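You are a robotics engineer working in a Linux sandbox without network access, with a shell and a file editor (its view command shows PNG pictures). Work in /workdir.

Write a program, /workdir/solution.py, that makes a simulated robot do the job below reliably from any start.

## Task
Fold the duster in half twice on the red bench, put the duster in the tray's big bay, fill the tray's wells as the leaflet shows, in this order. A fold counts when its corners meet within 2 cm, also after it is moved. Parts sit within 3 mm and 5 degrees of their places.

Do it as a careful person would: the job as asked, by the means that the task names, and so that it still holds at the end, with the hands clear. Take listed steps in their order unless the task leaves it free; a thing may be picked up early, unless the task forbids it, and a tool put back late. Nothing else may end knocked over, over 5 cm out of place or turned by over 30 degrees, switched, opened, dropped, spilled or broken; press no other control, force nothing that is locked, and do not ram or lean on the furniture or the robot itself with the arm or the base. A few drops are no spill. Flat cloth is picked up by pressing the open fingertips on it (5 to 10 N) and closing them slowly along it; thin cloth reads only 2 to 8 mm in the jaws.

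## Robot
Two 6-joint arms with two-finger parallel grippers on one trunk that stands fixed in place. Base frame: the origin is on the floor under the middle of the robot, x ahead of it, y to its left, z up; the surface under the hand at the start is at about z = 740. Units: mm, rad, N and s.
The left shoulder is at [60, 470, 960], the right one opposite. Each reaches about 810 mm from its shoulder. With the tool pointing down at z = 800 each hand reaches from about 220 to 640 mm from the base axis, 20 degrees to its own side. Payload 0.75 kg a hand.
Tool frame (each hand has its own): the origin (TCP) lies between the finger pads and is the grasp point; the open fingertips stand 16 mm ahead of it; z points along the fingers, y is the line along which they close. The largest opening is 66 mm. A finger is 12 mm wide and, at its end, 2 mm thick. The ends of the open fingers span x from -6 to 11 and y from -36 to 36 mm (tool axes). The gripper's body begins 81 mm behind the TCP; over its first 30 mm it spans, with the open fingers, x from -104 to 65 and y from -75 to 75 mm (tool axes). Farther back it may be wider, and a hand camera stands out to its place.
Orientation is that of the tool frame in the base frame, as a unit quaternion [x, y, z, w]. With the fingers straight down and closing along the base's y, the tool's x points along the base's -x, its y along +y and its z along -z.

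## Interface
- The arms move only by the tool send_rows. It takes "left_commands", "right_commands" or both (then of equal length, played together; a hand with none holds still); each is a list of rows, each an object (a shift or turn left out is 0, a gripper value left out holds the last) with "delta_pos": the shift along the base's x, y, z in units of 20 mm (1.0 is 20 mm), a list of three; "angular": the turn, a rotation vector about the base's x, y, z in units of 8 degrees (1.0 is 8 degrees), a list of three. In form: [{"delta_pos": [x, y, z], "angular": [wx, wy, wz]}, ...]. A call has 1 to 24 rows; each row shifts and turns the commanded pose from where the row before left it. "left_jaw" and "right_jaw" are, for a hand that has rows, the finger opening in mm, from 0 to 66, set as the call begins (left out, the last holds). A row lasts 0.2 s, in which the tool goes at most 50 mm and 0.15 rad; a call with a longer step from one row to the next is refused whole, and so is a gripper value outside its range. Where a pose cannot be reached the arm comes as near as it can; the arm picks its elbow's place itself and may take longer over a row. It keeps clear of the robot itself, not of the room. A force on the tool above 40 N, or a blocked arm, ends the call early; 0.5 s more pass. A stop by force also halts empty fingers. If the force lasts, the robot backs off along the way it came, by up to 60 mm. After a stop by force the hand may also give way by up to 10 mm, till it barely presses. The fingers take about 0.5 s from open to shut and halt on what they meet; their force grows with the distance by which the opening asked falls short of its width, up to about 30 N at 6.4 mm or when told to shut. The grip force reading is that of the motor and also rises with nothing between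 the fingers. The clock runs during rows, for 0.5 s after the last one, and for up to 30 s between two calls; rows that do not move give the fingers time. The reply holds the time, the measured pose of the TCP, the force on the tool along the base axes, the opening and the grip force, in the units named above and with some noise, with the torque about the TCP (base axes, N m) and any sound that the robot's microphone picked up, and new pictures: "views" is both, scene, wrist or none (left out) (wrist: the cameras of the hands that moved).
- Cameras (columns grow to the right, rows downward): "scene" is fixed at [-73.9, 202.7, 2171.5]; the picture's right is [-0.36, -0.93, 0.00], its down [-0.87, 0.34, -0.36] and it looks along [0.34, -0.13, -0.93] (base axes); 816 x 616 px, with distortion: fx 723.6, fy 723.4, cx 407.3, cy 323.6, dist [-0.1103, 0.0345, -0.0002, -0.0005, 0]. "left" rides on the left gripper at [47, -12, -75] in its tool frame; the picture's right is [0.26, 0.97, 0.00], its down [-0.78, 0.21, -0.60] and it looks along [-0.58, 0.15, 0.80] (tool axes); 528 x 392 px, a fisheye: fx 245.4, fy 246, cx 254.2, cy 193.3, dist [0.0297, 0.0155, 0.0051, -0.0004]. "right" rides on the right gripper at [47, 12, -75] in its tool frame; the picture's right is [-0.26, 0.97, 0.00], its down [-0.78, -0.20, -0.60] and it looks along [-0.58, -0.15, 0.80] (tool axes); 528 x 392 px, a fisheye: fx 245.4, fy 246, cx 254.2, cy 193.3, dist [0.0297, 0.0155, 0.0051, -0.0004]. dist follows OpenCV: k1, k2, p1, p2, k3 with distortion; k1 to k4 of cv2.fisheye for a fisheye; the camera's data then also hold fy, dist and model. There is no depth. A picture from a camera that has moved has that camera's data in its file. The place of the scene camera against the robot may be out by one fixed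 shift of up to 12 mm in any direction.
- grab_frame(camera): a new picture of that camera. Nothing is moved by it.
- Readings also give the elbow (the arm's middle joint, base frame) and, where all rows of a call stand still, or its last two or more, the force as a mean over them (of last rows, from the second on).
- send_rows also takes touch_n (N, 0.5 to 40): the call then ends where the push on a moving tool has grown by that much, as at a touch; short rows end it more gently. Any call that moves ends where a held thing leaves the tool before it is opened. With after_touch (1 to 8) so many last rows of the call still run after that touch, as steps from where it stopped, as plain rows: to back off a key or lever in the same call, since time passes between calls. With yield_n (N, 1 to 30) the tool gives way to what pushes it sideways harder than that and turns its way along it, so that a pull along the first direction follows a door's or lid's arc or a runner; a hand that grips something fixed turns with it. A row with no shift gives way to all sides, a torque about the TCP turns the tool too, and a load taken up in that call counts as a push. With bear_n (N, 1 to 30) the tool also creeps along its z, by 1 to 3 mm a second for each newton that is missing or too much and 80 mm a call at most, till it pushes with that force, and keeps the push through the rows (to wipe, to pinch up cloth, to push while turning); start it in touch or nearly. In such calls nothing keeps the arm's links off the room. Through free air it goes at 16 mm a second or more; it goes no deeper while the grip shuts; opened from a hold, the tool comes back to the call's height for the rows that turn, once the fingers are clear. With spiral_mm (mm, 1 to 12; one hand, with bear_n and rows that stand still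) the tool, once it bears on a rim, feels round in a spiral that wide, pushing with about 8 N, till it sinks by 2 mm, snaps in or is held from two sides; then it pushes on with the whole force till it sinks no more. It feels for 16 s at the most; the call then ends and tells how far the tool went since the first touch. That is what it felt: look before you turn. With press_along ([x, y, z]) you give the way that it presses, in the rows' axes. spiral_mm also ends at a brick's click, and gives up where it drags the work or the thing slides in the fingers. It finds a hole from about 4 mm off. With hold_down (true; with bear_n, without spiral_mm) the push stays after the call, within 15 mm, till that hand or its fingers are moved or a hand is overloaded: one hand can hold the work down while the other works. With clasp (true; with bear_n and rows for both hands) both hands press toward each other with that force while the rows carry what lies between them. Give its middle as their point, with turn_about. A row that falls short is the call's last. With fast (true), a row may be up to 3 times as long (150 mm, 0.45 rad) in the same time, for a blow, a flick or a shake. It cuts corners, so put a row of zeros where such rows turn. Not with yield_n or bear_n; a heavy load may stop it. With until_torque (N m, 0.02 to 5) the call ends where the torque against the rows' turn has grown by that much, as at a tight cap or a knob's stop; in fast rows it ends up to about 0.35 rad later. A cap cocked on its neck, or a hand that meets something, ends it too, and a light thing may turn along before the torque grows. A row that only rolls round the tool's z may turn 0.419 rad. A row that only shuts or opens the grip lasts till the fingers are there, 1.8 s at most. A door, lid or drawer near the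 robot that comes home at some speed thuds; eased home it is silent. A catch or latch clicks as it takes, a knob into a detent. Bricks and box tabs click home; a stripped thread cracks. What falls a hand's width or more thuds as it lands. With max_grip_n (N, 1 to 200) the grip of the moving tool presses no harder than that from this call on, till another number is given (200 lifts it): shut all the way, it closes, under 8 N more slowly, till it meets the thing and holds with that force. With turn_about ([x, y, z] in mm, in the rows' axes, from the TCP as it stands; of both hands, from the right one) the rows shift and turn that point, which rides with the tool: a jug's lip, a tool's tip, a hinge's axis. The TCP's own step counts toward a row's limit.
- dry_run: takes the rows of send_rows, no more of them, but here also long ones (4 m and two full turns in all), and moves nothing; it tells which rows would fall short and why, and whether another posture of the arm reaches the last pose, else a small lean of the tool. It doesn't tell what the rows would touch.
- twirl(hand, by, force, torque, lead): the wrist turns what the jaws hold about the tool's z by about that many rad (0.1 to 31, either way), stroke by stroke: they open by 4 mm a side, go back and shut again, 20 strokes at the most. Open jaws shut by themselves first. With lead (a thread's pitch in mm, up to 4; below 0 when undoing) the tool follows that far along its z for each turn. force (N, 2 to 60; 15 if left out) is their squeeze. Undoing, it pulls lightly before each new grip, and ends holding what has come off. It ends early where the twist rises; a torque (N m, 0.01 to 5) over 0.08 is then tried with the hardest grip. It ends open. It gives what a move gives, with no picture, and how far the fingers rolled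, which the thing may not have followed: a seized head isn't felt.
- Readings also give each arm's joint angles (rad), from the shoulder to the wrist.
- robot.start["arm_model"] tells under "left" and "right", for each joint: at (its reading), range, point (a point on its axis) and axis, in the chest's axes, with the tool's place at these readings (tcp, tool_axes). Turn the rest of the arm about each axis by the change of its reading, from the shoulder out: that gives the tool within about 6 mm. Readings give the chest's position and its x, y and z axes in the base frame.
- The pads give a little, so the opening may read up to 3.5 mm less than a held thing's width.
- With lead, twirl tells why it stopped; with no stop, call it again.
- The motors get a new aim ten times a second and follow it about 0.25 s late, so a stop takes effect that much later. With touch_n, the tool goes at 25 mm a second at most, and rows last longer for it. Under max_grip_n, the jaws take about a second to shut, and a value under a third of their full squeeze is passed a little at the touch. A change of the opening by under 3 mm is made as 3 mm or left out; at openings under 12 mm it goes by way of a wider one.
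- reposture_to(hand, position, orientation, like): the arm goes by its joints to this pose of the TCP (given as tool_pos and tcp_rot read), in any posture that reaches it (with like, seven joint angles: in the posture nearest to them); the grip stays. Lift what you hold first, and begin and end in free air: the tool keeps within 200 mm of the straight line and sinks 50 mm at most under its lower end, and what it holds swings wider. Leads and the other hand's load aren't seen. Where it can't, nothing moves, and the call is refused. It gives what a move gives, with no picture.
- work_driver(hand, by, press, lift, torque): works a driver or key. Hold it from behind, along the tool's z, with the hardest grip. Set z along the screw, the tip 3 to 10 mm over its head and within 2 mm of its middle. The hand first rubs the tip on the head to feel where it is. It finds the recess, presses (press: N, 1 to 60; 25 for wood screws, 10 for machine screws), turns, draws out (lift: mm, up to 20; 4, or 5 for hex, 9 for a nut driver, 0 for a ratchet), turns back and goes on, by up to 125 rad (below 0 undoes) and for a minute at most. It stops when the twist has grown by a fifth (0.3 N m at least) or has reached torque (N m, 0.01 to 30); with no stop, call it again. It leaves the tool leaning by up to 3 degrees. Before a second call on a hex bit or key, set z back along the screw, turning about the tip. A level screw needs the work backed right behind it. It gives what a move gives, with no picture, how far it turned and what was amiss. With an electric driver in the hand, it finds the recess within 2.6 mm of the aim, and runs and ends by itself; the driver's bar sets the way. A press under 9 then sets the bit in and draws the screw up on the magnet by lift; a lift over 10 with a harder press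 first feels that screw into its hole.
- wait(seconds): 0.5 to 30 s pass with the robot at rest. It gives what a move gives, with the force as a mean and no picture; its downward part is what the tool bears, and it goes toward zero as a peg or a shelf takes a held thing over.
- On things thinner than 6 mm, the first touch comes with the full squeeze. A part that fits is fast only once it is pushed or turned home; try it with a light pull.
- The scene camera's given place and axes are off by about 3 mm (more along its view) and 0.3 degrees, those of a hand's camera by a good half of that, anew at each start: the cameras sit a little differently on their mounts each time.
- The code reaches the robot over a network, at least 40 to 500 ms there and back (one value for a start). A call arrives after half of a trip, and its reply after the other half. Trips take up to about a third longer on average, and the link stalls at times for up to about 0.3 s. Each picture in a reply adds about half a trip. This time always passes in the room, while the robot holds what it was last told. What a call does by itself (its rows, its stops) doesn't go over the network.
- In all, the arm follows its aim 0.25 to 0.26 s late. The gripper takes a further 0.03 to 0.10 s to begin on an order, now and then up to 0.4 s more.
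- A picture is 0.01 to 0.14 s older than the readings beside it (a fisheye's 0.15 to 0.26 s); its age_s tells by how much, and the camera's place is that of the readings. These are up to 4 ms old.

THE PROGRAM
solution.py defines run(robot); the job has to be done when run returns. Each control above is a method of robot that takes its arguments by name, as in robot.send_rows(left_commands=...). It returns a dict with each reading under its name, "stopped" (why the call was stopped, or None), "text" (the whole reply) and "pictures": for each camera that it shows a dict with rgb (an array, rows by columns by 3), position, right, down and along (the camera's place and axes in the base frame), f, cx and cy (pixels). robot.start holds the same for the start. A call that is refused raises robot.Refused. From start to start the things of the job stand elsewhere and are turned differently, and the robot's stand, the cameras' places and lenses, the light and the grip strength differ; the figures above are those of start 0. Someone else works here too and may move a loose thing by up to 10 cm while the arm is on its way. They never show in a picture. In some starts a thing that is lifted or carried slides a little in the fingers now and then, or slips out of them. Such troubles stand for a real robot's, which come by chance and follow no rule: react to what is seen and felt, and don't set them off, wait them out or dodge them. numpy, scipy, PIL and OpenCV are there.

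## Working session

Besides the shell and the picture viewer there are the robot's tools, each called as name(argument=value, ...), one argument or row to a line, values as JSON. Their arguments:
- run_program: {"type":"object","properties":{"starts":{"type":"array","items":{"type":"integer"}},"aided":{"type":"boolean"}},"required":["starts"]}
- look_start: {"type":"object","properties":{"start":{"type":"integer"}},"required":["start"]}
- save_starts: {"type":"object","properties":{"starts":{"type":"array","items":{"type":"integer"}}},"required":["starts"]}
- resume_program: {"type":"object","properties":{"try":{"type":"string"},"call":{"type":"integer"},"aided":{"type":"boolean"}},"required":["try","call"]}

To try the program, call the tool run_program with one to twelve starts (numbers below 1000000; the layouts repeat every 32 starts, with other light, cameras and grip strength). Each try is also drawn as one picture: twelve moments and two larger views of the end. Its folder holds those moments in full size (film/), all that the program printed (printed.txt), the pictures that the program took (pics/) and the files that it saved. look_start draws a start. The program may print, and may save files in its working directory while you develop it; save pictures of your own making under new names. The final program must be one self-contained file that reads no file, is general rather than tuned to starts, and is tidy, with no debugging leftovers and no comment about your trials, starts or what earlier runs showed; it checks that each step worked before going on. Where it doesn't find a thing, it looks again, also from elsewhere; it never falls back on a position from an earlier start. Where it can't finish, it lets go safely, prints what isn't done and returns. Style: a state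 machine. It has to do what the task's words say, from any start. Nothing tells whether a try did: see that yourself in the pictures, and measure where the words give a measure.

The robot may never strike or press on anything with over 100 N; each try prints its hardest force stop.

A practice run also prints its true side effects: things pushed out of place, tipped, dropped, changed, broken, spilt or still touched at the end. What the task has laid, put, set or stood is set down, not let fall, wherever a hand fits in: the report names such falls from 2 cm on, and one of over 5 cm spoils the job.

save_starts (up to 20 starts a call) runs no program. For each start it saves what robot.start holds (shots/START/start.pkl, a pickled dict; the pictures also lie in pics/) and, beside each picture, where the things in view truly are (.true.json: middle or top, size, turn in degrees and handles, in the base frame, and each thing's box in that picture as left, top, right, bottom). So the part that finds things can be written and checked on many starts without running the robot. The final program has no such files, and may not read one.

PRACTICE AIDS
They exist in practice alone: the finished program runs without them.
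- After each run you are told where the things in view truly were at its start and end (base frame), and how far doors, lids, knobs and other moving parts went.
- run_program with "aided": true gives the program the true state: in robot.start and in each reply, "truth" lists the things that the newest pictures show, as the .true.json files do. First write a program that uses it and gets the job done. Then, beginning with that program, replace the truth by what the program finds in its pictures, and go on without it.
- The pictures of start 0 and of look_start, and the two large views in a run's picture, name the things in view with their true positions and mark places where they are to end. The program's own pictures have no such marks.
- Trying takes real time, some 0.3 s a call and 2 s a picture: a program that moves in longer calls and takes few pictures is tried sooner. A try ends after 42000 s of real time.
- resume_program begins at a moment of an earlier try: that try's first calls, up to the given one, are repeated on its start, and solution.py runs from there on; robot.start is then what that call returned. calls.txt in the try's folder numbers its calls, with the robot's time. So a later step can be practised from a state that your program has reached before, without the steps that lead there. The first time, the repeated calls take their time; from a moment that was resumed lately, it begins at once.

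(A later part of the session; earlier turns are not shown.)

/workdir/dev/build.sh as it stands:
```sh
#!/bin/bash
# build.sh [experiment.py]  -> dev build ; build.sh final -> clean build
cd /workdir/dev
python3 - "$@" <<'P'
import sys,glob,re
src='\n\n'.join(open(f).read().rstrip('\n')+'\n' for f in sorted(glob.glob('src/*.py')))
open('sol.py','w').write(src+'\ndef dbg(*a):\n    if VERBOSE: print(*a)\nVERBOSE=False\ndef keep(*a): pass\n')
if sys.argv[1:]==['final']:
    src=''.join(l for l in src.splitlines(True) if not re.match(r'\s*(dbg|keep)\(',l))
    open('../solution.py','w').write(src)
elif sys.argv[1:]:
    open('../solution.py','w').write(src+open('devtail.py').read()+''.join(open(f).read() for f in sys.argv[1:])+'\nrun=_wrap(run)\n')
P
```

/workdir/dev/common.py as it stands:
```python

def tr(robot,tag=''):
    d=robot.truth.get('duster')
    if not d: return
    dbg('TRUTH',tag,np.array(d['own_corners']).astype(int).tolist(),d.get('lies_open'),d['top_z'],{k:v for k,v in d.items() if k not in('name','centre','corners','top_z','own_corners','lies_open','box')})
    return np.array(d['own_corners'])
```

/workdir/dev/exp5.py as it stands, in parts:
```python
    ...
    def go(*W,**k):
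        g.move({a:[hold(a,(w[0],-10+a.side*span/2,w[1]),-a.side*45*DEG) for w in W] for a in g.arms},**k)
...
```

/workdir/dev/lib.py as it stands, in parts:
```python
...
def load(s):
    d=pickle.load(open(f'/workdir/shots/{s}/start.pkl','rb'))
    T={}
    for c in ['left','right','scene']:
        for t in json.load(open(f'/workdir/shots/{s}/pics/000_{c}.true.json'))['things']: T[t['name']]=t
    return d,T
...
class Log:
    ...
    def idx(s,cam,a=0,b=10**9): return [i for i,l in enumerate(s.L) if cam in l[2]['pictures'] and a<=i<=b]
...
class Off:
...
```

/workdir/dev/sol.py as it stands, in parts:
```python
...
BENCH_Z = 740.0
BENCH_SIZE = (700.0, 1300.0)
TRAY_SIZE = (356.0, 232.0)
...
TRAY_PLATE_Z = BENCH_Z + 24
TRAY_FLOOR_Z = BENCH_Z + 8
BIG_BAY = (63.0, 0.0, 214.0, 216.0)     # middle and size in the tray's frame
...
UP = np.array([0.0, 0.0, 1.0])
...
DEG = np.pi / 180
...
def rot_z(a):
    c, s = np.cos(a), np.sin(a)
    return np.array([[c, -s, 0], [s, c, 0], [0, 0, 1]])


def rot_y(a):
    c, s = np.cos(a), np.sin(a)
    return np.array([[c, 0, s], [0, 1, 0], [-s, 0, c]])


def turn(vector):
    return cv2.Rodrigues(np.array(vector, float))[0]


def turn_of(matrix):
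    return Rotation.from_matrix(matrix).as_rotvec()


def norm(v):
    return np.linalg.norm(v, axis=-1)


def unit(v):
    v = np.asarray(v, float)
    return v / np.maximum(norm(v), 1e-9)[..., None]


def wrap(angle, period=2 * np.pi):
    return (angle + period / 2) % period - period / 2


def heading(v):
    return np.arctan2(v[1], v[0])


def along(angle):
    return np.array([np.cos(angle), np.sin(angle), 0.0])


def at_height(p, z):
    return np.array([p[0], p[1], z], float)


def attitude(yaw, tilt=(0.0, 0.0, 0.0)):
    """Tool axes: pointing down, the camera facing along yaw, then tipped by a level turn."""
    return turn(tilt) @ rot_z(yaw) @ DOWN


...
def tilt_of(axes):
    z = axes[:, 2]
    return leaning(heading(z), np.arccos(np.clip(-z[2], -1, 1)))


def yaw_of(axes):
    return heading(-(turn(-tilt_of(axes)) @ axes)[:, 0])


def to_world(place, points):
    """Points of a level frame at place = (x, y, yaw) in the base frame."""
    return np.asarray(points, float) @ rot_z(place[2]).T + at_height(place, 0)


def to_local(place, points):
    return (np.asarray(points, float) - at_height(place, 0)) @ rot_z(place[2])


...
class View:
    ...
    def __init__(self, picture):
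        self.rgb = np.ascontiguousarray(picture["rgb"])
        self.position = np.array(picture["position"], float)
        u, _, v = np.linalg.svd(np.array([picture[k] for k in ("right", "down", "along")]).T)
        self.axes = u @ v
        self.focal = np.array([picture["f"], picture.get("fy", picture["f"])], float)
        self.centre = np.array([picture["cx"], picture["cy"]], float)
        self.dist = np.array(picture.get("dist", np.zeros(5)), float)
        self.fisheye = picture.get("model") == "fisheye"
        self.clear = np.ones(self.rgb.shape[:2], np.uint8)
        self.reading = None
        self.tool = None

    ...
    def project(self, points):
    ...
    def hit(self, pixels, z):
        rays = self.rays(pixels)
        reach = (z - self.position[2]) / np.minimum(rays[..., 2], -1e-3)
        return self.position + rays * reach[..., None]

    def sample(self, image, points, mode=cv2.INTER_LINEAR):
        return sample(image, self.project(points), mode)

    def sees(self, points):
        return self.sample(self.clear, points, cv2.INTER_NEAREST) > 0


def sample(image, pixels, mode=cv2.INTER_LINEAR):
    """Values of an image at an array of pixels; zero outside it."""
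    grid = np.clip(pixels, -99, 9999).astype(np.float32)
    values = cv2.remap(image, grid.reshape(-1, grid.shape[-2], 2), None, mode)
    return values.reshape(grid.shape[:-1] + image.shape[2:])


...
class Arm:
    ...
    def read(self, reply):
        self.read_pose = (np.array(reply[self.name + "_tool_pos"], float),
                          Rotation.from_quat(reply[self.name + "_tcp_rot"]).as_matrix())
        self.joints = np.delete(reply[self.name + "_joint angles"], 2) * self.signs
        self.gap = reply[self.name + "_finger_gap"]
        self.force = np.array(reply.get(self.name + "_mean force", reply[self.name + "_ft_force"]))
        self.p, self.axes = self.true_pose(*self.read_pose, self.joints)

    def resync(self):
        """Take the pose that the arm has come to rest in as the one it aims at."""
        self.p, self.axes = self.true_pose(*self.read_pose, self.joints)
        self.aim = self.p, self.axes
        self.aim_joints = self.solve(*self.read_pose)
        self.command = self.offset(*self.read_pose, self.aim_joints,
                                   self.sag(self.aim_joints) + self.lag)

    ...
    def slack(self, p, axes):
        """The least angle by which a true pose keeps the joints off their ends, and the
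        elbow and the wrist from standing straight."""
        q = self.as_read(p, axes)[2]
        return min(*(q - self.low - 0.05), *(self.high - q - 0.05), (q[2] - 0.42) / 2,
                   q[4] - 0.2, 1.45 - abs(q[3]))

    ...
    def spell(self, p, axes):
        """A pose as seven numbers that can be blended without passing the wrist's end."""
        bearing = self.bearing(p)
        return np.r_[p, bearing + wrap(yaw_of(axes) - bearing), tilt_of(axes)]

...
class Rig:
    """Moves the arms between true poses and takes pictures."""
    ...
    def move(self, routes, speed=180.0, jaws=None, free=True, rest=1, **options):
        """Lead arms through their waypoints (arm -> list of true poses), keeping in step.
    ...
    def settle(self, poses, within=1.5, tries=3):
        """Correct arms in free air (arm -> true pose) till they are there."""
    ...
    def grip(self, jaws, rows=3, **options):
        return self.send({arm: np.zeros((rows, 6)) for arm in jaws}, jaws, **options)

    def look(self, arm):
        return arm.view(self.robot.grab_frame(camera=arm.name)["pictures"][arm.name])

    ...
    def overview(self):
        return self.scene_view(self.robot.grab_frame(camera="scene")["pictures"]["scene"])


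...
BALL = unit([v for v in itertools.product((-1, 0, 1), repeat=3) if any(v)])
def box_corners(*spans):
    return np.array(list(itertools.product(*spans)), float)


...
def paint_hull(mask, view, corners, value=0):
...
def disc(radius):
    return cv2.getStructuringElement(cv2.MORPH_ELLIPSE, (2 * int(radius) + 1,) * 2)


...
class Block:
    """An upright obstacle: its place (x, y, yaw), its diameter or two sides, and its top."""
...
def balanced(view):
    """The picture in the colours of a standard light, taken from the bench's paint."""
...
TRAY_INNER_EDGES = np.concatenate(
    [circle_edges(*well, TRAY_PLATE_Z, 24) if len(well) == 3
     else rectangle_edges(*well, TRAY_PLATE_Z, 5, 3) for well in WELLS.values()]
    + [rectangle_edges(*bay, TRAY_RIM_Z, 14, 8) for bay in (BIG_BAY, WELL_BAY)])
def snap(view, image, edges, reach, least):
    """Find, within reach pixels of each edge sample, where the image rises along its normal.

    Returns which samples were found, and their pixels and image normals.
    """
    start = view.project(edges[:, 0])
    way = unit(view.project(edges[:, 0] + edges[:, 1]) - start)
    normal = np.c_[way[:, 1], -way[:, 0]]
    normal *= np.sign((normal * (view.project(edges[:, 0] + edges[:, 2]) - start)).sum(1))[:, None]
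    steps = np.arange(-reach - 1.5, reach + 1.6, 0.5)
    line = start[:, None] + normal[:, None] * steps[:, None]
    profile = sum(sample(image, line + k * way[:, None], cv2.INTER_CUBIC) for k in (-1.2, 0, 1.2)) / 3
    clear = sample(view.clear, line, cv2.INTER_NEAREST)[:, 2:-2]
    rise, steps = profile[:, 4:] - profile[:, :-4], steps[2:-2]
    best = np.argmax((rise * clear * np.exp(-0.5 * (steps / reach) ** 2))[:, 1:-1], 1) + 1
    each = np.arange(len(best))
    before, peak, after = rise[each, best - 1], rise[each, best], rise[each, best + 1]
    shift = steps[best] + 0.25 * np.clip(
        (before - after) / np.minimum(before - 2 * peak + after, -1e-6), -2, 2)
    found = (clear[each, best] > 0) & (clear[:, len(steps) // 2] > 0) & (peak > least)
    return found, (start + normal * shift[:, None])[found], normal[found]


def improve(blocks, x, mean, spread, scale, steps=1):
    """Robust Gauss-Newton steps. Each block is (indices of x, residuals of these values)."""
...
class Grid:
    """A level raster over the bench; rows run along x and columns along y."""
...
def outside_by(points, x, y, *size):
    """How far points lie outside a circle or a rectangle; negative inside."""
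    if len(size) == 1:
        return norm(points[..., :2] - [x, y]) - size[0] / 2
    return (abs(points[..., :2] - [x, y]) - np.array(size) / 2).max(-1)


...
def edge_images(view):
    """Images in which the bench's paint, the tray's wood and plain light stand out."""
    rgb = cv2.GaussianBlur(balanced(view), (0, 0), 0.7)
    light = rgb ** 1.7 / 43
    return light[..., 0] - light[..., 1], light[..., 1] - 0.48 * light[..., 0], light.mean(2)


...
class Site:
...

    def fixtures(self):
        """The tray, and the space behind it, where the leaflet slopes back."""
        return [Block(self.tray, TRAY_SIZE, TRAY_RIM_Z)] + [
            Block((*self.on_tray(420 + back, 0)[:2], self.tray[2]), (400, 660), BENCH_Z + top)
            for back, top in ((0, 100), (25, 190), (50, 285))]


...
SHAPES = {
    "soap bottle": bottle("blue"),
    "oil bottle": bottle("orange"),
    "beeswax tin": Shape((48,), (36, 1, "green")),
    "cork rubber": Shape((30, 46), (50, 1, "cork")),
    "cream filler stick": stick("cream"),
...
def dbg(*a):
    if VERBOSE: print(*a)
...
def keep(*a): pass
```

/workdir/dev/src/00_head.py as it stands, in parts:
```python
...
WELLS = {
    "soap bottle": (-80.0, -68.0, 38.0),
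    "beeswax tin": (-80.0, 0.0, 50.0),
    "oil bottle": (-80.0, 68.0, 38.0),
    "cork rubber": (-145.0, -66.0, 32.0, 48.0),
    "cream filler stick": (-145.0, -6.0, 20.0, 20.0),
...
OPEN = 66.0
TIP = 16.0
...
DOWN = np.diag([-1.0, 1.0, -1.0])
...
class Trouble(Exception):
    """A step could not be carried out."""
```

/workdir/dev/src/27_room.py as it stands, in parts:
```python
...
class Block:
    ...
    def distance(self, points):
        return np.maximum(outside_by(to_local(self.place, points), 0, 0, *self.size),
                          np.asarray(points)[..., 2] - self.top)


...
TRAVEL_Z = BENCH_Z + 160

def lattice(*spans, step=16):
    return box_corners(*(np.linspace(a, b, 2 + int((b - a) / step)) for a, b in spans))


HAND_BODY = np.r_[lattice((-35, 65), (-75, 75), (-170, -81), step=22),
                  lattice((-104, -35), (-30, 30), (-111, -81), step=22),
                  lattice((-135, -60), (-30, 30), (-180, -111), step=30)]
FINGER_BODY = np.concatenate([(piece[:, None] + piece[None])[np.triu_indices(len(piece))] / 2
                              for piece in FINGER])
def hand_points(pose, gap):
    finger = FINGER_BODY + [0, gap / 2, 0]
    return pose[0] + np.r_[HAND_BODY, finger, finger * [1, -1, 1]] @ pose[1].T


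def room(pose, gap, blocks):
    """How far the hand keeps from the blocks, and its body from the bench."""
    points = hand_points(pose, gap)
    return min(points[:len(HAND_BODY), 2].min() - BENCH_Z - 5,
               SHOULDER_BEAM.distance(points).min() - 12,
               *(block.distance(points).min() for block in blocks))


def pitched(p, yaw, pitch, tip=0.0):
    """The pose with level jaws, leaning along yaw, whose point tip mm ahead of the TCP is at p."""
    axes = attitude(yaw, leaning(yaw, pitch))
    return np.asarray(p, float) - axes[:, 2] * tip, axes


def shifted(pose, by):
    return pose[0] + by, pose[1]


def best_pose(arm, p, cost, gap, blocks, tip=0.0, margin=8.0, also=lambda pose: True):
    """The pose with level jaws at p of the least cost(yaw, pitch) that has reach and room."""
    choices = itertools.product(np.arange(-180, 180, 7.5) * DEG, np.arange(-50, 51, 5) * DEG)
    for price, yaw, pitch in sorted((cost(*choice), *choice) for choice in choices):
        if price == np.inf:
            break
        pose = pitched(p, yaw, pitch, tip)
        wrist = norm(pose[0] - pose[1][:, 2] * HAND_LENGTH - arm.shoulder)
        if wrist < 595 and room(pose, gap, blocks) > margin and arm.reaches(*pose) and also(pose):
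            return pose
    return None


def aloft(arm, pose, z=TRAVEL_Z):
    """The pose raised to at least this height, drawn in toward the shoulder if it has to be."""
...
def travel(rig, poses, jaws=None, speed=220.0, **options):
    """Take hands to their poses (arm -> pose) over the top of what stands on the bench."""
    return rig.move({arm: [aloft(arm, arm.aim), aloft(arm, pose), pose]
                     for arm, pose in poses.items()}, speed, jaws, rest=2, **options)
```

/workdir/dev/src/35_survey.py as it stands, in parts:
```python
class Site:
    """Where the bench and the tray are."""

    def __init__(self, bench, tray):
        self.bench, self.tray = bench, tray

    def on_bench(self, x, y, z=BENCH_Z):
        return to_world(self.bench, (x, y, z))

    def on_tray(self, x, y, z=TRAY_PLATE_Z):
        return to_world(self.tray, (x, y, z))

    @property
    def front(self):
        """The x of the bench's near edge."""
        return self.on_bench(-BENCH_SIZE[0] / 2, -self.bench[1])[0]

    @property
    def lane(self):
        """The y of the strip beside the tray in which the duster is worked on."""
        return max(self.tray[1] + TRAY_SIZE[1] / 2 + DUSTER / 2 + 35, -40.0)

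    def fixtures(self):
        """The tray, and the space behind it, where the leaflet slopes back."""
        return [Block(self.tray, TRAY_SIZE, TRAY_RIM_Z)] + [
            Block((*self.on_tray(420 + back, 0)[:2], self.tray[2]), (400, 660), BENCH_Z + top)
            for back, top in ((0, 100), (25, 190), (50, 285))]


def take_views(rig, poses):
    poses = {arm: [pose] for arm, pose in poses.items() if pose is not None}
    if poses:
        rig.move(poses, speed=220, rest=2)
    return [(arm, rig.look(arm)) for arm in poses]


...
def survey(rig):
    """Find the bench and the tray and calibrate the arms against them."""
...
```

```bash
cd /workdir/dev && cat >> src/50_shapes.py <<'E'

# Ranges of the log red-to-green ratio, the log green-to-blue ratio and the log brightness.
COLOURS = {
    "blue": ((-2, -0.12), (-2, -0.18), (3.4, 9)),
    "orange": ((0.26, 0.7), (0.5, 3), (3.4, 9)),
    "green": ((-2, -0.09), (0.01, 0.6), (2.6, 9)),
    "cork": ((0.195, 0.33), (0.19, 0.44), (3.7, 9)),
    "cream": ((0.0, 0.09), (0.1, 0.28), (4.2, 9)),
    "red": ((0.55, 2), (0.0, 0.3), (3.6, 9)),
    "black": ((-0.08, 0.15), (-0.16, 0.07), (0, 4.4)),
    "label": ((-0.04, 0.1), (-0.04, 0.14), (4.2, 9)),
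    "band": ((-0.1, 0.12), (-0.08, 0.09), (3.9, 5.1)),
}


def colour_map(view, colour):
    """How well each pixel fits a colour, from 0 to 1."""
    if "tones" not in view.maps:
        level = np.log(cv2.GaussianBlur(balanced(view), (0, 0), 0.7) + 6)
        view.maps["tones"] = level[..., 0] - level[..., 1], level[..., 1] - level[..., 2], level.max(2)
    if colour not in view.maps:
        beyond = [np.maximum(low - tone, tone - high) / soft for tone, (low, high), soft
                  in zip(view.maps["tones"], COLOURS[colour], (0.035, 0.04, 0.2))]
        view.maps[colour] = cv2.GaussianBlur(np.clip(1 - np.max(beyond, 0), 0, 1), (0, 0), 0.8)
    return view.maps[colour]


class Part:
    """A part in a pose: the middle of its foot, and its axes."""

    def __init__(self, name, foot, axes):
        self.name, self.shape, self.foot, self.axes = name, SHAPES[name], np.array(foot, float), axes
        self.middle = self.foot + axes[:, 2] * self.shape.height / 2
        self.lean = np.arccos(np.clip(axes[2, 2], -1, 1))

    def within(self, pose):
        return Part(self.name, (self.foot - pose[0]) @ pose[1], pose[1].T @ self.axes)

    def carried(self, pose):
        return Part(self.name, pose[0] + pose[1] @ self.foot, pose[1] @ self.axes)

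    def nudged(self, change, frame=np.eye(3)):
        """Shifted and turned about its middle, along and about the frame's axes."""
        spin = turn(frame @ change[3:] * DEG)
        return Part(self.name, self.middle + frame @ change[:3] + spin @ (self.foot - self.middle),
                    spin @ self.axes)

    def skin(self):
        return self.foot + self.shape.points @ self.axes.T

    def block(self):
        top = self.skin()[:, 2].max()
        if self.lean < 10 * DEG:
            return Block((*self.middle[:2], heading(self.axes[:, 0])), self.shape.size, top)
        place = (*self.middle[:2], heading(self.axes[:, 2]))
        return Block(place, tuple(np.ptp(to_local(place, self.skin()), axis=0)[:2]), top)

    def outline(self, view):
        """Samples of its outline as the view would show it: point, direction, outward normal."""
        sight = unit(self.middle - view.position)
        across = np.linalg.svd(sight[None])[2][1:]
        edges, hulls = [], []
        for piece in self.shape.pieces[::-1]:
            points = self.foot + piece @ self.axes.T

            def flat(p):
                return np.float32((p - view.position) @ across.T * 1e3
                                  / ((p - view.position) @ sight)[:, None])

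            hull = points[cv2.convexHull(flat(points), returnPoints=False)[:, 0]]
            sides = np.roll(hull, -1, 0) - hull
            run = np.r_[0, np.cumsum(norm(sides))]
            marks = np.arange(1, run[-1], 2.0)
            side = np.searchsorted(run, marks) - 1
            ways = unit(sides[side])
            spots = hull[side] + ways * (marks - run[side])[:, None]
            normals = unit(np.cross(ways, spots - view.position))
            normals *= np.sign((normals * (spots - points.mean(0))).sum(1))[:, None]
            shown = [all(cv2.pointPolygonTest(front, tuple(map(float, spot)), False) < 0
                         for front in hulls) for spot in flat(spots)]
            edges.append(np.stack([spots, ways, normals], 1)[shown])
            hulls.append(flat(hull))
        return np.concatenate(edges)


def likeness(shape, middles, axes, views):
    """For each pose, how much of the part's skin the views show in its own colours, less how
    much of its main colour they show just outside its outline."""
    turned = np.swapaxes(axes, 1, 2)
    points = middles[:, None] + (shape.points - UP * shape.height / 2) @ turned
    normals = shape.normals @ turned
    sums = np.zeros((4, len(middles)))
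    for view in views:
        sight = view.position - points
        facing = (unit(sight) * normals).sum(-1)
        pixels = view.project(points)
        weight = sample(view.clear, pixels, cv2.INTER_NEAREST) * view.focal[0] / norm(sight)
        fit = np.zeros(facing.shape)
        for colour in set(shape.colours):
            fit[:, shape.colours == colour] = sample(colour_map(view, colour),
                                                     pixels[:, shape.colours == colour])
        spill = view.sample(colour_map(view, shape.colour),
                            points + unit(normals - unit(sight) * facing[..., None])
                            * (shape.radius + 6))
        inner, outer = weight * np.maximum(facing - 0.1, 0), weight * (abs(facing) < 0.6)
        sums += [(inner * fit).sum(1), inner.sum(1), (outer * spill).sum(1), outer.sum(1)]
    return sums[0] / (sums[1] + 3) - sums[2] / (sums[3] + 3)


def colour_spots(shape, views, z):
    """Places at height z where patches of the part's colour and about its size show."""
    spots = []
    for view in views:
        mask = cv2.morphologyEx(((colour_map(view, shape.colour) > 0.5) * view.clear).astype(np.uint8),
                                cv2.MORPH_OPEN, disc(1))
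        _, _, stats, centres = cv2.connectedComponentsWithStats(mask)
        places = view.hit(centres, z)
        share = (stats[:, cv2.CC_STAT_AREA] * (norm(places - view.position) / view.focal[0]) ** 2
                 / (2 * shape.radius * shape.height))
        spots += list(places[1:][(share[1:] > 0.07) & (share[1:] < 2)])
    return np.reshape(spots, (-1, 3))


def stances(shape, toppled):
    """The ways it can rest: its axes before any turn, and the height of its middle."""
    if not toppled:
        return [(np.eye(3), shape.height / 2)]
    sides = dict(zip(shape.size, (0, np.pi / 2)))
    return [(rot_y(np.pi / 2) @ rot_z(roll), side / 2) for side, roll in sides.items()]


def search(name, views, spot, floor, toppled):
    """The likeliest pose near a spot, and its likeness."""
    shape, best = SHAPES[name], (-1, None)
    views = sorted((view for view in views if view.sees(spot + BALL * 15).mean() > 0.3),
                   key=lambda view: norm(view.position - spot) / view.focal[0])[:6]
    period = 2 * np.pi if toppled else shape.period
    for lying, height in stances(shape, toppled):
        place, yaws = at_height(spot, 0), np.arange(0, period + 1e-3, 0.4)
        for step in (12, 8, 4, 2, 1):
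            tries = place + box_corners(*[np.linspace(-1, 1, 5 if step > 8 else 3) * step
                                          * (2 if step > 8 else 1)] * 2, yaws)
            axes = np.array([rot_z(yaw) @ lying for yaw in tries[:, 2]])
            middles = tries * [1, 1, 0] + UP * (floor + height)
            scores = likeness(shape, middles, axes, views)
            i = np.argmax(scores)
            place, yaws = tries[i], np.unique(np.array([-1, 0, 1]) * step / 32 * (period > 0))
        if scores[i] > best[0]:
            best = scores[i], Part(name, middles[i] - axes[i][:, 2] * shape.height / 2, axes[i])
    return best


def trace(part, views, spread, frame=np.eye(3), reaches=(4, 3, 2)):
    """Fit the part's outline to the edges in the views, moving it by about spread at most."""
    images = [np.sqrt(cv2.GaussianBlur(balanced(view), (0, 0), 0.7) + 20) * 20 for view in views]
    change, spread = np.zeros(6), np.maximum(spread, 0.01)

    def residuals(view, image, reach):
        now = part.nudged(change, frame)
        edges = now.outline(view)
        found, pixels, normals = snap(view, image, edges, reach, 8)
        own = (edges[found, 0] - now.foot) @ now.axes

        def misses(values):
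            moved = part.nudged(values, frame)
            return ((view.project(moved.foot + own @ moved.axes.T) - pixels) * normals).sum(1)
        return np.r_[:6], misses

    for reach in reaches:
        blocks = [residuals(view, image, reach) for view, image in zip(views, images)]
        change = improve(blocks, change, np.zeros(6), spread, max(0.6, reach / 4), steps=3)
    return part.nudged(change, frame)


def find_part(name, views, site, near=None):
    """The part as the views show it, upright or fallen over, or None."""
    shape = SHAPES[name]
    spots = colour_spots(shape, views, BENCH_Z + shape.height * 0.5)
    spots = spots[outside_by(to_local(site.bench, spots), 0, 0, *BENCH_SIZE) < 0]
    starts = [] if near is None else [near]
    while len(spots) and len(starts) < 6:
        close = norm(spots[:, None] - spots) < 22
        crowd = close[np.argmax(close.sum(1))]
        starts.append(np.median(spots[crowd], axis=0))
        spots = spots[~crowd]
    score, part = 0.4, None
    for toppled, spot in itertools.product((False, True), starts):
        if score < 0.68:
            other = search(name, views, spot, site.floor(spot), toppled)
            if other[0] - 0.06 * toppled > score:
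                score, part = other[0] - 0.06 * toppled, other[1]
    dbg("find", name, score, part and (part.foot, round(part.lean / DEG)))
    if part is None:
        return None
    views = [view for view in views if view.sees(part.skin()).mean() > 0.5]
    views.sort(key=lambda view: norm(view.position - part.middle) / view.focal[0])
    return trace(part, views[:3], (4, 4, 0, 0, 0, 12))
E
python3 - <<'E'
s=open('/workdir/dev/src/10_geom.py').read()
s=s.replace("        self.reading = None\n","        self.maps = {}\n        self.reading = None\n")
open('/workdir/dev/src/10_geom.py','w').write(s)
s=open('/workdir/dev/src/30_world.py').read()
s=s.replace('''steps[2:-2]
''','''steps[2:-2]
    if image.ndim == 3:
        rise = norm(rise - 0.5 * rise.mean(-1, keepdims=True))
''').replace('''where the image rises along its normal.
''','''where the image rises along its normal
    (or, in a colour image, changes).
''')
open('/workdir/dev/src/30_world.py','w').write(s)
s=open('/workdir/dev/src/35_survey.py').read()
s=s.replace('''    def fixtures(self):''','''    def floor(self, p):
        """The height of the surface under a place."""
        p = to_local(self.tray, p)
        if outside_by(p, *BIG_BAY) < 0:
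            return TRAY_FLOOR_Z
        return TRAY_PLATE_Z if outside_by(p, 0, 0, *TRAY_SIZE) < 0 else BENCH_Z

    def fixtures(self):''')
open('/workdir/dev/src/35_survey.py','w').write(s)
E
./build.sh; cat > p3.py <<'E'
from lib import *
import sol,time
sc={}
sol.dbg=lambda *a:sc.update(s=a[2])
for n,st in((10,1),(10,10),(10,26),(9,28),(8,12),(10,24)):
    o=Off(n,st);_,T=load(st);off=np.r_[o.site.tray[:2]-T['wooden kit tray']['centre'][:2],0]
    V=[o.view(i) for i in o.l.idx('left',1,39)+o.l.idx('scene',1,12)]
    t=time.time();out=[]
    for name,S in sol.SHAPES.items():
        p=sol.find_part(name,V,o.site)
        if p is None: out.append('NONE');continue
        if name not in T: out.append('?');continue
        e=p.middle-T[name]['centre']-off
        out.append('%s %.2f (%.1f %.1f %s)'%(name[:4],sc['s'],e[0],e[1],'%.0f'%(sol.wrap(sol.heading(p.axes[:,1])-T[name]['yaw']*sol.DEG,S.period)/sol.DEG) if S.period else '')+('LYING' if p.lean>.1 else ''))
    print(st,'%.1fs'%(time.time()-t),*out)
E
python3 p3.py
```

```text
1 3.0s soap 0.70 (-7.4 0.4 ) oil  0.73 (-9.7 -1.6 ) bees 0.78 (-6.5 -5.7 ) cork 0.90 (-7.9 -3.7 1) crea 0.62 (-6.9 -2.8 6) red  0.83 (-6.8 2.5 3) blac 0.60 (-9.0 0.1 -4)
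10 3.2s soap 0.68 (-1.5 -0.7 ) oil  0.64 (1.1 -0.3 ) bees 0.86 (-0.6 0.7 ) cork 0.88 (-0.8 0.5 -2) crea 0.74 (-1.7 -0.3 -1) red  0.86 (-0.8 -0.6 -2) blac 0.61 (0.7 -0.8 -25)
26 0.9s soap 0.75 (4.8 -0.9 ) oil  0.71 (3.1 -0.8 ) bees 0.78 (4.9 -0.6 ) cork 0.90 (4.2 0.2 2) crea 0.77 (5.5 -1.3 4) red  0.88 (2.9 0.3 -5) ?
28 2.5s soap 0.71 (5.9 -1.1 ) oil  0.72 (7.3 -1.2 ) bees 0.78 (5.3 0.0 ) cork 0.86 (5.7 0.1 -2) crea 0.61 (5.2 0.7 3) red  0.73 (5.0 1.4 3) blac 0.64 (3.5 0.5 -2)
12 2.3s soap 0.65 (3.2 -1.1 ) oil  0.72 (0.7 -1.2 ) bees 0.87 (1.0 -0.2 ) cork 0.91 (2.6 0.4 1) crea 0.73 (4.0 -0.8 41) red  0.87 (1.2 -1.0 -7) blac 0.59 (0.9 -0.8 36)
24 2.2s soap 0.73 (-5.3 -1.3 ) oil  0.72 (-6.7 0.3 ) bees 0.80 (-4.1 -4.6 ) cork 0.71 (-2.8 -5.4 2) crea 0.65 (-2.8 -6.3 6) red  0.73 (1.4 -4.6 -3) blac 0.66 (-3.6 -1.0 -3)
```

```bash
cd /workdir/dev && python3 - <<'E'
s=open('src/27_room.py').read()
a=s.index('HAND_BODY = np.r_');b=s.index('FINGER_BODY =')
s=s[:a]+'''# The hand behind the fingers in tool axes: rail, camera, bracket and wrist.
HAND_BOXES = np.array([((-35, 35), (-76, 76), (-110, -68)), ((35, 66), (-30, 30), (-110, -70)),
                       ((-133, -35), (-28, 28), (-145, -85)), ((-38, 38), (-38, 38), (-235, -110))])
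HAND_BODY = np.concatenate([lattice(*box, step=28) for box in HAND_BOXES])
'''+s[b:]
s=s.replace("def lattice(*spans, step=16):","def lattice(*spans, step):")
s=s.replace('''def pitched(''','''def apart(first, second, gap):
    """The distance between two hands."""
    def one_way(pose, other):
        points = (hand_points(other, gap) - pose[0]) @ pose[1]
        return min(norm(points - np.clip(points, *box.T)).min() for box in HAND_BOXES)
    return min(one_way(first, second), one_way(second, first))


def pitched(''')
open('src/27_room.py','w').write(s)
s=open('src/35_survey.py').read()
s=s.replace('''        self.bench, self.tray = bench, tray
''','''        self.bench, self.tray = bench, tray
        self.parts = {}
''').replace('"""Where the bench and the tray are."""','"""Where the bench, the tray and the parts are."""').replace('''def take_views(''','''    def blocks(self, but=None):
        return self.fixtures() + [part.block() for name, part in self.parts.items() if name != but]


def take_views(''').replace("\n\n\n    def blocks","\n\n    def blocks")
open('src/35_survey.py','w').write(s)
E
cat > src/55_parts.py <<'E'
# ---------------------------------------------------------------- handling the parts

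GRIP_HEIGHTS = {"soap bottle": 55, "oil bottle": 55, "beeswax tin": 35, "cork rubber": 43}
STICK_GRIP_HEIGHT = 48
PART_GRIP_N = 40


def grip_point(part):
    if part.lean > 45 * DEG:
        return at_height(part.middle + part.axes[:, 2] * 6,
                         max(part.middle[2] + 4, part.skin()[:, 2].min() + 18))
    return part.foot + part.axes[:, 2] * GRIP_HEIGHTS.get(part.name, STICK_GRIP_HEIGHT)


def width_along(part, direction):
    return np.ptp(np.concatenate(part.shape.pieces) @ (direction @ part.axes))


def hand_for(held, part):
    """The pose of a hand that gives a part, held so in it, this pose."""
    axes = part.axes @ held.axes.T
    return part.foot - axes @ held.foot, axes


def plan_grasp(arm, site, part, to_seat):
    """A pose to take the part in, with the jaws' opening; to_seat asks for the upright grasp
    that the wells leave room for."""
    shape, point = part.shape, grip_point(part)
    bearing, lying = arm.bearing(point), abs(part.lean - np.pi / 2) < 45 * DEG
    facing = heading(-part.axes[:, 2] if lying else part.axes[:, 0])
    if lying:
        yaws = facing + np.array([0, np.pi])
    elif shape.round:
        yaws = np.arange(-180, 180, 10) * DEG
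    else:
        yaws = facing + np.arange(0, 2 * np.pi - 0.1, shape.period if to_seat else np.pi / 2)

    def cost(yaw, pitch):
        if lying:
            return abs(pitch * np.cos(yaw - facing) - 45 * DEG)
        if to_seat:
            return abs(pitch) * 9 + abs(wrap(yaw)) if 0 <= pitch < 11 * DEG else np.inf
        return abs(pitch - 10 * DEG) + 0.2 * abs(wrap(yaw - bearing))

    for play, margin in ((26, 9), (16, 6), (12, 2)):
        gap = min(OPEN, max(shape.size) + play)
        pose = best_pose(arm, point, cost, gap, site.blocks(but=part.name), margin=margin, yaws=yaws,
                         also=lambda pose: arm.slack(*shifted(pose, UP * 25)) > -0.02)
        if pose:
            return pose, gap
    return None


def backed(pose, part, extra):
    """The pose from which the fingers slide over the part to grasp it."""
    depth = part.skin()[:, 2].max() - pose[0][2] + TIP
    way = unit(UP - pose[1][:, 2])
    return shifted(pose, way * (depth + extra) / way[2])


def sight_part(rig, site, name, views):
    part = find_part(name, views, site, near=site.parts[name].middle)
    if part is None:
        raise Trouble(f"the {name} is not where it was")
    site.parts[name] = part
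    return part


def feel_held(rig, arm, held, spread=(2, 1.5, 1.5, 1.5, 4, 3)):
    """Look how a part sits in the jaws."""
    view = rig.look(arm)
    if arm.gap < min(held.shape.size) - 7:
        raise Trouble(f"the {held.name} is not in the {arm.name} hand")
    return trace(held.carried(view.tool), [view], spread, view.tool[1], (9, 6, 4, 2)).within(view.tool), view


def take_part(rig, site, arm, name, to_seat):
    """Close in on a part, looking anew after each move, and grasp it. Gives its pose in the hand."""
    part = site.parts[name]
    for extra in (60, 14, 14, 14):
        plan = plan_grasp(arm, site, part, to_seat)
        if plan is None:
            raise Trouble(f"the {arm.name} hand has no way to grasp the {name}")
        hover = backed(plan[0], part, extra)
        if norm((hover[0] - arm.p)[:2]) > 30 or norm(turn_of(hover[1] @ arm.axes.T)) > 20 * DEG:
            travel(rig, {arm: hover}, jaws={arm: OPEN})
        rig.settle({arm: hover}, within=2.5, tries=2)
        before, part = part, sight_part(rig, site, name, [rig.look(arm)])
        plan = plan_grasp(arm, site, part, to_seat)
        if (plan and extra < 60 and norm(part.middle - before.middle) < 8
                and norm(turn_of(plan[0][1] @ arm.axes.T)) < 20 * DEG):
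            break
    else:
        raise Trouble(f"the {name} does not keep still")
    pose, gap = plan
    rig.move({arm: [backed(pose, part, 6)]}, jaws={arm: gap})
    rig.move({arm: [pose]}, speed=70)
    rig.settle({arm: pose}, within=1.5, tries=2)
    rig.grip({arm: 0}, rows=5, max_grip_n=PART_GRIP_N)
    dbg("grasp", name, arm.name, arm.gap, width_along(part, pose[1][:, 1]), arm.p - pose[0], yaw_of(pose[1]) / DEG, norm(tilt_of(pose[1])) / DEG)
    if not -6 < arm.gap - width_along(part, pose[1][:, 1]) < 3:
        raise Trouble(f"the jaws did not shut squarely on the {name}")
    held = part.within((arm.p, arm.axes))
    return feel_held(rig, arm, held.nudged(np.r_[0, -held.middle[1], 0, 0, 0, 0]), (2, 1, 0.5, 1, 2, 3))[0]


def low_route(arm, site, held, start, end, via):
    """Poses from start to end by way of a point, each as low as what stands there allows,
    and a cost that grows with their height; None if there is no such way."""
    blocks = site.blocks(but=held.name)
    yaws = [arm.spell(*pose)[3] for pose in (start, end)]
    tilts = [tilt_of(pose[1]) @ rot_z(yaw) for pose, yaw in zip((start, end), yaws)]
    corners = np.array([start[0], via, end[0]])
    run = np.r_[0, np.cumsum(norm(np.diff(corners, axis=0)) + 1e-3)]
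    count = 2 + int(max(run[-1] / 22, abs(yaws[1] - yaws[0]) / 0.12, norm(tilts[1] - tilts[0]) / 0.12))
    poses, lifts = [], []
    for share in np.linspace(0, 1, count):
        axes = (rot_z(np.interp(share, (0, 1), yaws))
                @ turn(tilts[0] + (tilts[1] - tilts[0]) * share) @ DOWN)
        p = np.array([np.interp(share * run[-1], run, values) for values in corners.T])
        skin = held.carried((p, axes)).skin()
        drop = UP * (BENCH_Z - skin[:, 2].min())
        lift = next((lift for lift in (14, 28, 42, 56, 76, 110)
                     if min(block.distance(skin + drop + UP * lift).min() for block in blocks) > 9
                     and room((p + drop + UP * lift, axes), arm.gap, blocks) > 7), None)
        if (lift is None or arm.slack(p + drop + UP * lift, axes) < -0.04
                or 0 < share < 1 and outside_by(to_local(site.bench, p), 0, 0, *BENCH_SIZE) > -30):
            return None
        poses.append((p + drop, axes))
        lifts.append(lift)
    lifts = ndimage.maximum_filter1d(lifts, 3)
    return ((lifts + 20.0) ** 2).sum(), [shifted(pose, UP * lift) for pose, lift in zip(poses, lifts)]


def carry(rig, site, arm, held, goal):
    """Carry a part to just over the hand's goal, round other things rather than high over them."""
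    start = arm.aim
    aside = np.cross(UP, unit(goal[0] - start[0]))
    vias = [start[0] + (goal[0] - start[0]) * share + aside * by for share, by
            in [(0.5, 0)] + list(itertools.product((0.1, 0.5, 0.95), (-140, -70, 70, 140)))]
    routes = list(filter(None, (low_route(arm, site, held, start, goal, via) for via in vias)))
    route = (min(routes, key=lambda route: route[0])[1] if routes else
             [shifted(start, UP * 25), aloft(arm, start, TRAVEL_Z + 10), aloft(arm, goal, TRAVEL_Z + 10)])
    dbg("carry", len(routes), [int(held.carried(pose).foot[2] - BENCH_Z) for pose in route])
    if not rig.move({arm: route}, speed=130) and arm.gap < min(held.shape.size) - 7:
        raise Trouble(f"the {held.name} slipped out of the {arm.name} hand")
    if rig.halt:
        raise Trouble(f"the {held.name} could not be carried: {rig.halt}")


def let_go(rig, arm, part, play):
    rig.grip({arm: min(OPEN, arm.gap + play)}, rows=3)
    arm.resync()
    rig.move({arm: [backed(arm.aim, part, 20)]}, speed=70)


def stand_part(rig, site, arm, held, spots):
    """Stand a held part on the first of the spots that has room, as upright as the grasp allows."""
    blocks = site.blocks(but=held.name)
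    now = held.carried(arm.aim)
    righting = turn(unit(np.cross(now.axes[:, 2], UP)) * now.lean) @ now.axes
    for spot in spots:
        if min(block.distance(spot) for block in blocks) < 62:
            continue
        own_yaw = yaw_of(righting @ held.axes.T)
        for swing in sorted(np.arange(-160, 161, 20) * DEG, key=abs):
            part = Part(held.name, spot, rot_z(arm.bearing(spot) + swing - own_yaw) @ righting)
            pose = hand_for(held, part)
            if room(pose, arm.gap + 20, blocks) > 10 and arm.slack(*pose) > 0.05:
                return set_down(rig, site, arm, held, part)
    raise Trouble(f"there is no room to stand the {held.name}")


def set_down(rig, site, arm, held, part):
    carry(rig, site, arm, held, hand_for(held, part))
    held, _ = feel_held(rig, arm, held)
    pose = hand_for(held, part)
    dbg("set down", held.foot, turn_of(held.axes) / DEG, part.foot)
    rig.settle({arm: shifted(pose, UP * 9)}, within=2, tries=2)
    rig.move({arm: [shifted(pose, -UP * 3)]}, speed=30, free=False)
    dbg("   down", arm.p - pose[0], arm.force)
    site.parts[part.name] = part
    let_go(rig, arm, part, 20)
    sight_part(rig, site, part.name, [rig.look(arm)])


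def seated(site, name, like=None):
    """The part in its well, turned the one of the fitting ways that is nearest to like."""
    shape, yaw = SHAPES[name], site.tray[2]
    if like is not None:
        now = heading(like.axes[:, 0])
        yaw = now if shape.round else now + wrap(yaw - now, shape.period)
    return Part(name, site.on_tray(*WELLS[name][:2], TRAY_FLOOR_Z), rot_z(yaw))


def tray_in_view(site, view, hidden=(), reaches=(10, 6, 4, 2)):
    """The tray's place as a close view shows it, and how much higher it seems there."""
    view = copy.copy(view)
    view.clear = view.clear.copy()
    for part in hidden:
        paint_hull(view.clear, view, part.middle + box_corners(
            *[(-part.shape.radius, part.shape.radius)] * 2,
            (-part.shape.height / 2, part.shape.height / 2 + 2)) @ part.axes.T)
    light = np.sqrt(edge_images(view)[2]) * 12
    mean = np.r_[site.tray, 0]
    place, misses = mean, None
    for reach in reaches:
        edges = TRAY_INNER_EDGES @ rot_z(place[2]).T
        edges[:, 0] += place[[0, 1, 3]]
        found, pixels, normals = snap(view, light, edges, reach, 6)

        def misses(values, own=TRAY_INNER_EDGES[found, 0], pixels=pixels, normals=normals):
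            return ((view.project(to_world(values, own) + UP * values[3]) - pixels) * normals).sum(1)
        place = improve([(np.r_[:4], misses)], place, mean, np.array([4, 4, 0.03, 2]),
                        max(0.6, reach / 4), steps=3)
    dbg("   tray", place * [1, 1, 57.3, 1], len(misses(place)), (abs(misses(place)) < 1).sum())
    if (abs(misses(place)) < 1).sum() < 20:
        raise Trouble("the tray is not where it was")
    return place[:3], place[3]


def line_up(rig, site, arm, held):
    """Hold the part just over its well, comparing the two in the hand's own pictures."""
    others = [part for name, part in site.parts.items() if name != held.name]
    for _ in range(7):
        held, view = feel_held(rig, arm, held)
        part = held.carried(view.tool)
        site.tray, rise = tray_in_view(site, view, others + [part])
        goal = seated(site, held.name, like=part)
        pose = shifted(hand_for(held, goal), UP * rise)
        off = part.foot - at_height(goal.foot, TRAY_PLATE_Z + rise + 5)
        dbg("   off", off, turn_of(part.axes @ goal.axes.T) / DEG, "held", held.foot, held.axes[:, 2] / DEG)
        keep("align", held.name, held.foot, held.axes, site.tray, rise)
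        if norm(off[:2]) < 0.6 and abs(off[2]) < 2.5 and norm(turn_of(part.axes @ goal.axes.T)) < 1.3 * DEG:
            break
        rig.move({arm: [shifted(pose, UP * (TRAY_PLATE_Z - TRAY_FLOOR_Z + 5))]}, speed=50, rest=2)
    return held, pose


def seat_part(rig, site, arm, held):
    """Carry a held part to its well, lower it in and let it go."""
    name, depth = held.name, TRAY_PLATE_Z - TRAY_FLOOR_Z
    goal = seated(site, name, like=held.carried((arm.p, attitude(site.tray[2]))))
    carry(rig, site, arm, held, hand_for(held, goal))
    for _ in range(4):
        held, pose = line_up(rig, site, arm, held)
        rig.move({arm: [shifted(pose, UP * (depth - 7))]}, speed=25, free=False)
        dbg("   in", arm.p - pose[0], arm.force)
        for radius in (2.5, 5):
            if arm.p[2] - pose[0][2] > depth - 4:
                rig.move({arm: [shifted(pose, UP * (depth - 8) + along(k * np.pi / 4) * radius)
                                for k in range(9)] + [shifted(pose, UP * (depth - 8))]}, free=False)
                dbg("   felt", arm.p - pose[0], arm.force)
        if arm.p[2] - pose[0][2] < depth - 4:
            rig.move({arm: [(at_height(arm.p, pose[0][2] - 1), pose[1])]}, speed=25, free=False)
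            dbg("   home", arm.p - pose[0], arm.force)
            if arm.p[2] - pose[0][2] < 6:
                site.parts[name] = seated(site, name)
                return let_go(rig, arm, site.parts[name], 11)
        arm.resync()
        rig.move({arm: [shifted(pose, UP * (depth + 6))]}, speed=50, rest=2)
    raise Trouble(f"the {name} does not go into its well")
E
python3 - <<'E'
s=open('/workdir/dev/src/27_room.py').read()
s=s.replace("margin=8.0, also=lambda pose: True):","margin=8.0, yaws=np.arange(-180, 180, 7.5) * DEG,\n              also=lambda pose: True):").replace("itertools.product(np.arange(-180, 180, 7.5) * DEG,","itertools.product(yaws,")
open('/workdir/dev/src/27_room.py','w').write(s)
s=open('/workdir/dev/src/00_head.py').read()
s=s.replace('''    "soap bottle": (-80.0, -68.0, 38.0),
    "beeswax tin": (-80.0, 0.0, 50.0),
''','''    "beeswax tin": (-80.0, 0.0, 50.0),
    "soap bottle": (-80.0, -68.0, 38.0),
''')
open('/workdir/dev/src/00_head.py','w').write(s)
E
cat > exp6.py <<'E'

def run(robot):
    g=Rig(robot);L,R=g.arms
    site,views=survey(g)
    for n in WELLS: site.parts[n]=find_part(n,views,site)
    travel(g,{R:R.rest})
    spots=Grid((site.front+50,560),(-140,60),20).points(BENCH_Z).reshape(-1,3)
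    spots=sorted([s for s in spots if R.slack(s+UP*55,attitude(0))>.08],key=lambda s:norm(s[:2]-[370,-20]))
    for n in WELLS:
        try:
            held=take_part(g,site,L,n,False)
            stand_part(g,site,L,held,spots)
            travel(g,{L:L.rest})
            held=take_part(g,site,R,n,True)
            seat_part(g,site,R,held)
            g.look(R);t=robot.truth[n];dbg('RESULT',n,t['centre'],t['yaw'],t['tilt'],robot.truth['wooden kit tray']['centre'])
        except Trouble as e:
            dbg('TROUBLE',e);g.look(L);g.look(R);g.overview();dbg(robot.truth[n])
            if min(L.gap,R.gap)>8: break
            site.parts.pop(n);travel(g,{a:a.rest for a in g.arms})
    travel(g,{a:a.rest for a in g.arms})
E
./build.sh common.py exp6.py
```

```text
(no output)
```

run_program(
  starts=[5,21,31],
  aided=true,
)

```text
start 5: the program ran to its end; ended at 63 s after 39 calls; force stops 0; side effects: none; picture: runs/013_start5/film.png
truly, at the start (base frame, mm): duster middle [592.0, 29.0, 756.0], its own corners [[552.0, 136.0, 741.0], [588.0, 42.0, 741.0], [671.0, -122.0, 741.0], [517.0, 56.0, 741.0]], 30% lying open; red bench top [640.0, 0.0, 740.0], turned -90.0 degrees; tray's big bay top [581.0, -305.0, 748.0], turned -90.0 degrees; oil bottle middle [447.0, 431.0, 785.0], turned -155.0 degrees; beeswax tin middle [666.0, 414.0, 758.0], turned -17.0 degrees; soap bottle middle [567.0, 413.0, 785.0], turned 164.0 degrees; black filler stick middle [423.0, 226.0, 768.0], turned 161.0 degrees; red filler stick middle [379.0, 504.0, 768.0], turned -71.0 degrees; cream filler stick middle [472.0, 175.0, 768.0], turned 56.0 degrees; cork rubber middle [694.0, 305.0, 765.0], turned 119.0 degrees; wooden kit tray middle [518.0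, -305.0, 756.0], turned -90.0 degrees
truly, at the end (base frame, mm): duster middle [592.0, 29.0, 756.0], its own corners [[552.0, 136.0, 741.0], [588.0, 42.0, 741.0], [671.0, -122.0, 741.0], [517.0, 56.0, 741.0]], 30% lying open; red bench top [640.0, 0.0, 740.0], turned -90.0 degrees; tray's big bay top [581.0, -305.0, 748.0], turned -90.0 degrees; oil bottle middle [447.0, 431.0, 785.0], turned -155.0 degrees; beeswax tin middle [666.0, 414.0, 758.0], turned -17.0 degrees; soap bottle middle [567.0, 413.0, 785.0], turned 164.0 degrees; black filler stick middle [423.0, 226.0, 768.0], turned 161.0 degrees; red filler stick middle [379.0, 504.0, 768.0], turned -71.0 degrees; cream filler stick middle [472.0, 175.0, 768.0], turned 56.0 degrees; cork rubber middle [694.0, 305.0, 765.0], turned 119.0 degrees; wooden kit tray middle [518.0, -305.0, 756.0], turned -90.0 degrees
                              ^^^^^^^^^^
AttributeError: 'NoneType' object has no attribute 'block'

start 21: the program ran to its end; ended at 518 s after 346 calls; force stops 0; side effects: care dark is still touched; picture: runs/013_start21/film.png
truly, at the start (base frame, mm): duster middle [623.0, -59.0, 757.0], its own corners [[571.0, 30.0, 741.0], [616.0, -45.0, 741.0], [713.0, -195.0, 741.0], [572.0, -4.0, 768.0]], 25% lying open; red bench top [640.0, -50.0, 740.0], turned -90.0 degrees; tray's big bay top [581.0, -355.0, 748.0], turned -90.0 degrees; oil bottle middle [707.0, 234.0, 785.0], turned 40.0 degrees; beeswax tin middle [457.0, 79.0, 758.0], turned 98.0 degrees; soap bottle middle [686.0, 149.0, 785.0], turned 84.0 degrees; black filler stick middle [498.0, 291.0, 768.0], turned -166.0 degrees; red filler stick middle [344.0, 390.0, 768.0], turned -56.0 degrees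; cream filler stick middle [428.0, 244.0, 768.0], turned 144.0 degrees; cork rubber middle [359.0, 288.0, 765.0], turned 159.0 degrees; wooden kit tray middle [518.0, -355.0, 756.0], turned -90.0 degrees
truly, at the end (base frame, mm): duster middle [623.0, -62.0, 757.0], its own corners [[586.0, -10.0, 741.0], [616.0, -46.0, 741.0], [713.0, -195.0, 741.0], [571.0, -4.0, 765.0]], 24% lying open; red bench top [640.0, -50.0, 740.0], turned -90.0 degrees; tray's big bay top [582.0, -355.0, 748.0], turned -90.0 degrees; oil bottle middle [440.0, -286.0, 793.0], turned -19.0 degrees; beeswax tin middle [440.0, -354.0, 766.0], turned 79.0 degrees; soap bottle middle [439.0, -422.0, 793.0], turned -5.0 degrees; black filler stick middle [271.0, -487.0, 995.0], turned 91.0 degrees; red filler stick middle [375.0, -316.0, 776.0], turned -90.0 degrees; cream filler stick middle [374.0, -359.0, 776.0], turned 90.0 degrees; cork rubber middle [374.0, -420.0, 773.0], turned 90.0 degrees; wooden kit tray middle [519.0, -355.0, 756.0], turned -90.0 degrees

start 31: the program ran to its end; ended at 62 s after 39 calls; force stops 0; side effects: none; picture: runs/013_start31/film.png
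truly, at the start (base frame, mm): duster middle [525.0, 76.0, 756.0], its own corners [[525.0, 192.0, 741.0], [533.0, 78.0, 740.0], [546.0, -70.0, 741.0], [521.0, 134.0, 769.0]], 23% lying open; red bench top [590.0, 0.0, 740.0], turned -90.0 degrees; tray's big bay top [531.0, -305.0, 748.0], turned -90.0 degrees; oil bottle middle [384.0, 300.0, 785.0], turned -99.0 degrees; beeswax tin middle [427.0, 388.0, 758.0], turned 97.0 degrees; soap bottle middle [688.0, 347.0, 785.0], turned 161.0 degrees; black filler stick middle [495.0, 274.0, 768.0], turned 59.0 degrees; red filler stick middle [649.0, 449.0, 768.0], turned -146.0 degrees; cream filler stick middle [322.0, 144.0, 768.0], turned -42.0 degrees; cork rubber middle [500.0, 356.0, 765.0], turned -11.0 degrees; wooden kit tray middle [468.0, -305.0, 756.0], turned -90.0 degrees
truly, at the end (base frame, mm): duster middle [525.0, 76.0, 756.0], its own corners [[525.0, 192.0, 741.0], [533.0, 78.0, 740.0], [546.0, -70.0, 741.0], [521.0, 134.0, 769.0]], 23% lying open; red bench top [590.0, 0.0, 740.0], turned -90.0 degrees; tray's big bay top [531.0, -305.0, 748.0], turned -90.0 degrees; oil bottle middle [384.0, 300.0, 785.0], turned -99.0 degrees; beeswax tin middle [427.0, 388.0, 758.0], turned 97.0 degrees; soap bottle middle [688.0, 347.0, 785.0], turned 161.0 degrees; black filler stick middle [495.0, 274.0, 768.0], turned 59.0 degrees; red filler stick middle [649.0, 449.0, 768.0], turned -146.0 degrees; cream filler stick middle [322.0, 144.0, 768.0], turned -42.0 degrees; cork rubber middle [500.0, 356.0, 765.0], turned -11.0 degrees; wooden kit tray middle [468.0, -305.0, 756.0], turned -90.0 degrees
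                              ^^^^^^^^^^
AttributeError: 'NoneType' object has no attribute 'block'
```

```bash
cd /workdir/dev; cut -c1-200 ../runs/013_start5/log.txt | tail -n +10 | head -70; grep -h 'RESULT\|TROUBLE\|>>\|Error' ../runs/013*/log.txt | cut -c1-220
```

```text
[39] Traceback (most recent call last):
  File "solution.py", line 1549, in run
    try: main(_Rec(robot))
         ~~~~^^^^^^^^^^^^^
  File "solution.py", line 1574, in run
    held=take_part(g,site,L,n,False)
  File "solution.py", line 1336, in take_part
    plan = plan_grasp(arm, site, part, to_seat)
  File "solution.py", line 1302, in plan_grasp
    pose = best_pose(arm, point, cost, gap, site.blocks(but=part.name), margin=margin, yaws=yaws,
                                            ~~~~~~~~~~~^^^^^^^^^^^^^^^
  File "solution.py", line 874, in blocks
    return self.fixtures() + [part.block() for name, part in self.parts.items() if name != but]
                              ^^^^^^^^^^
AttributeError: 'NoneType' object has no attribute 'block'

[76] RESULT beeswax tin [439.0, -354.0, 766.0] 79.00 0 [518.0, -355.0, 756.0]
[117] RESULT soap bottle [439.0, -423.0, 793.0] -5.00 0 [518.0, -355.0, 756.0]
[162] RESULT oil bottle [440.0, -286.0, 793.0] -19.00 0 [519.0, -355.0, 756.0]
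[207] RESULT cork rubber [374.0, -420.0, 773.0] 90.00 0 [519.0, -355.0, 756.0]
[269] RESULT cream filler stick [374.0, -359.0, 776.0] 90.00 0 [519.0, -355.0, 756.0]
[312] RESULT red filler stick [375.0, -316.0, 776.0] -90.00 0 [519.0, -355.0, 756.0]
[342] TROUBLE the tray is not where it was
AttributeError: 'NoneType' object has no attribute 'block'
AttributeError: 'NoneType' object has no attribute 'block'
```

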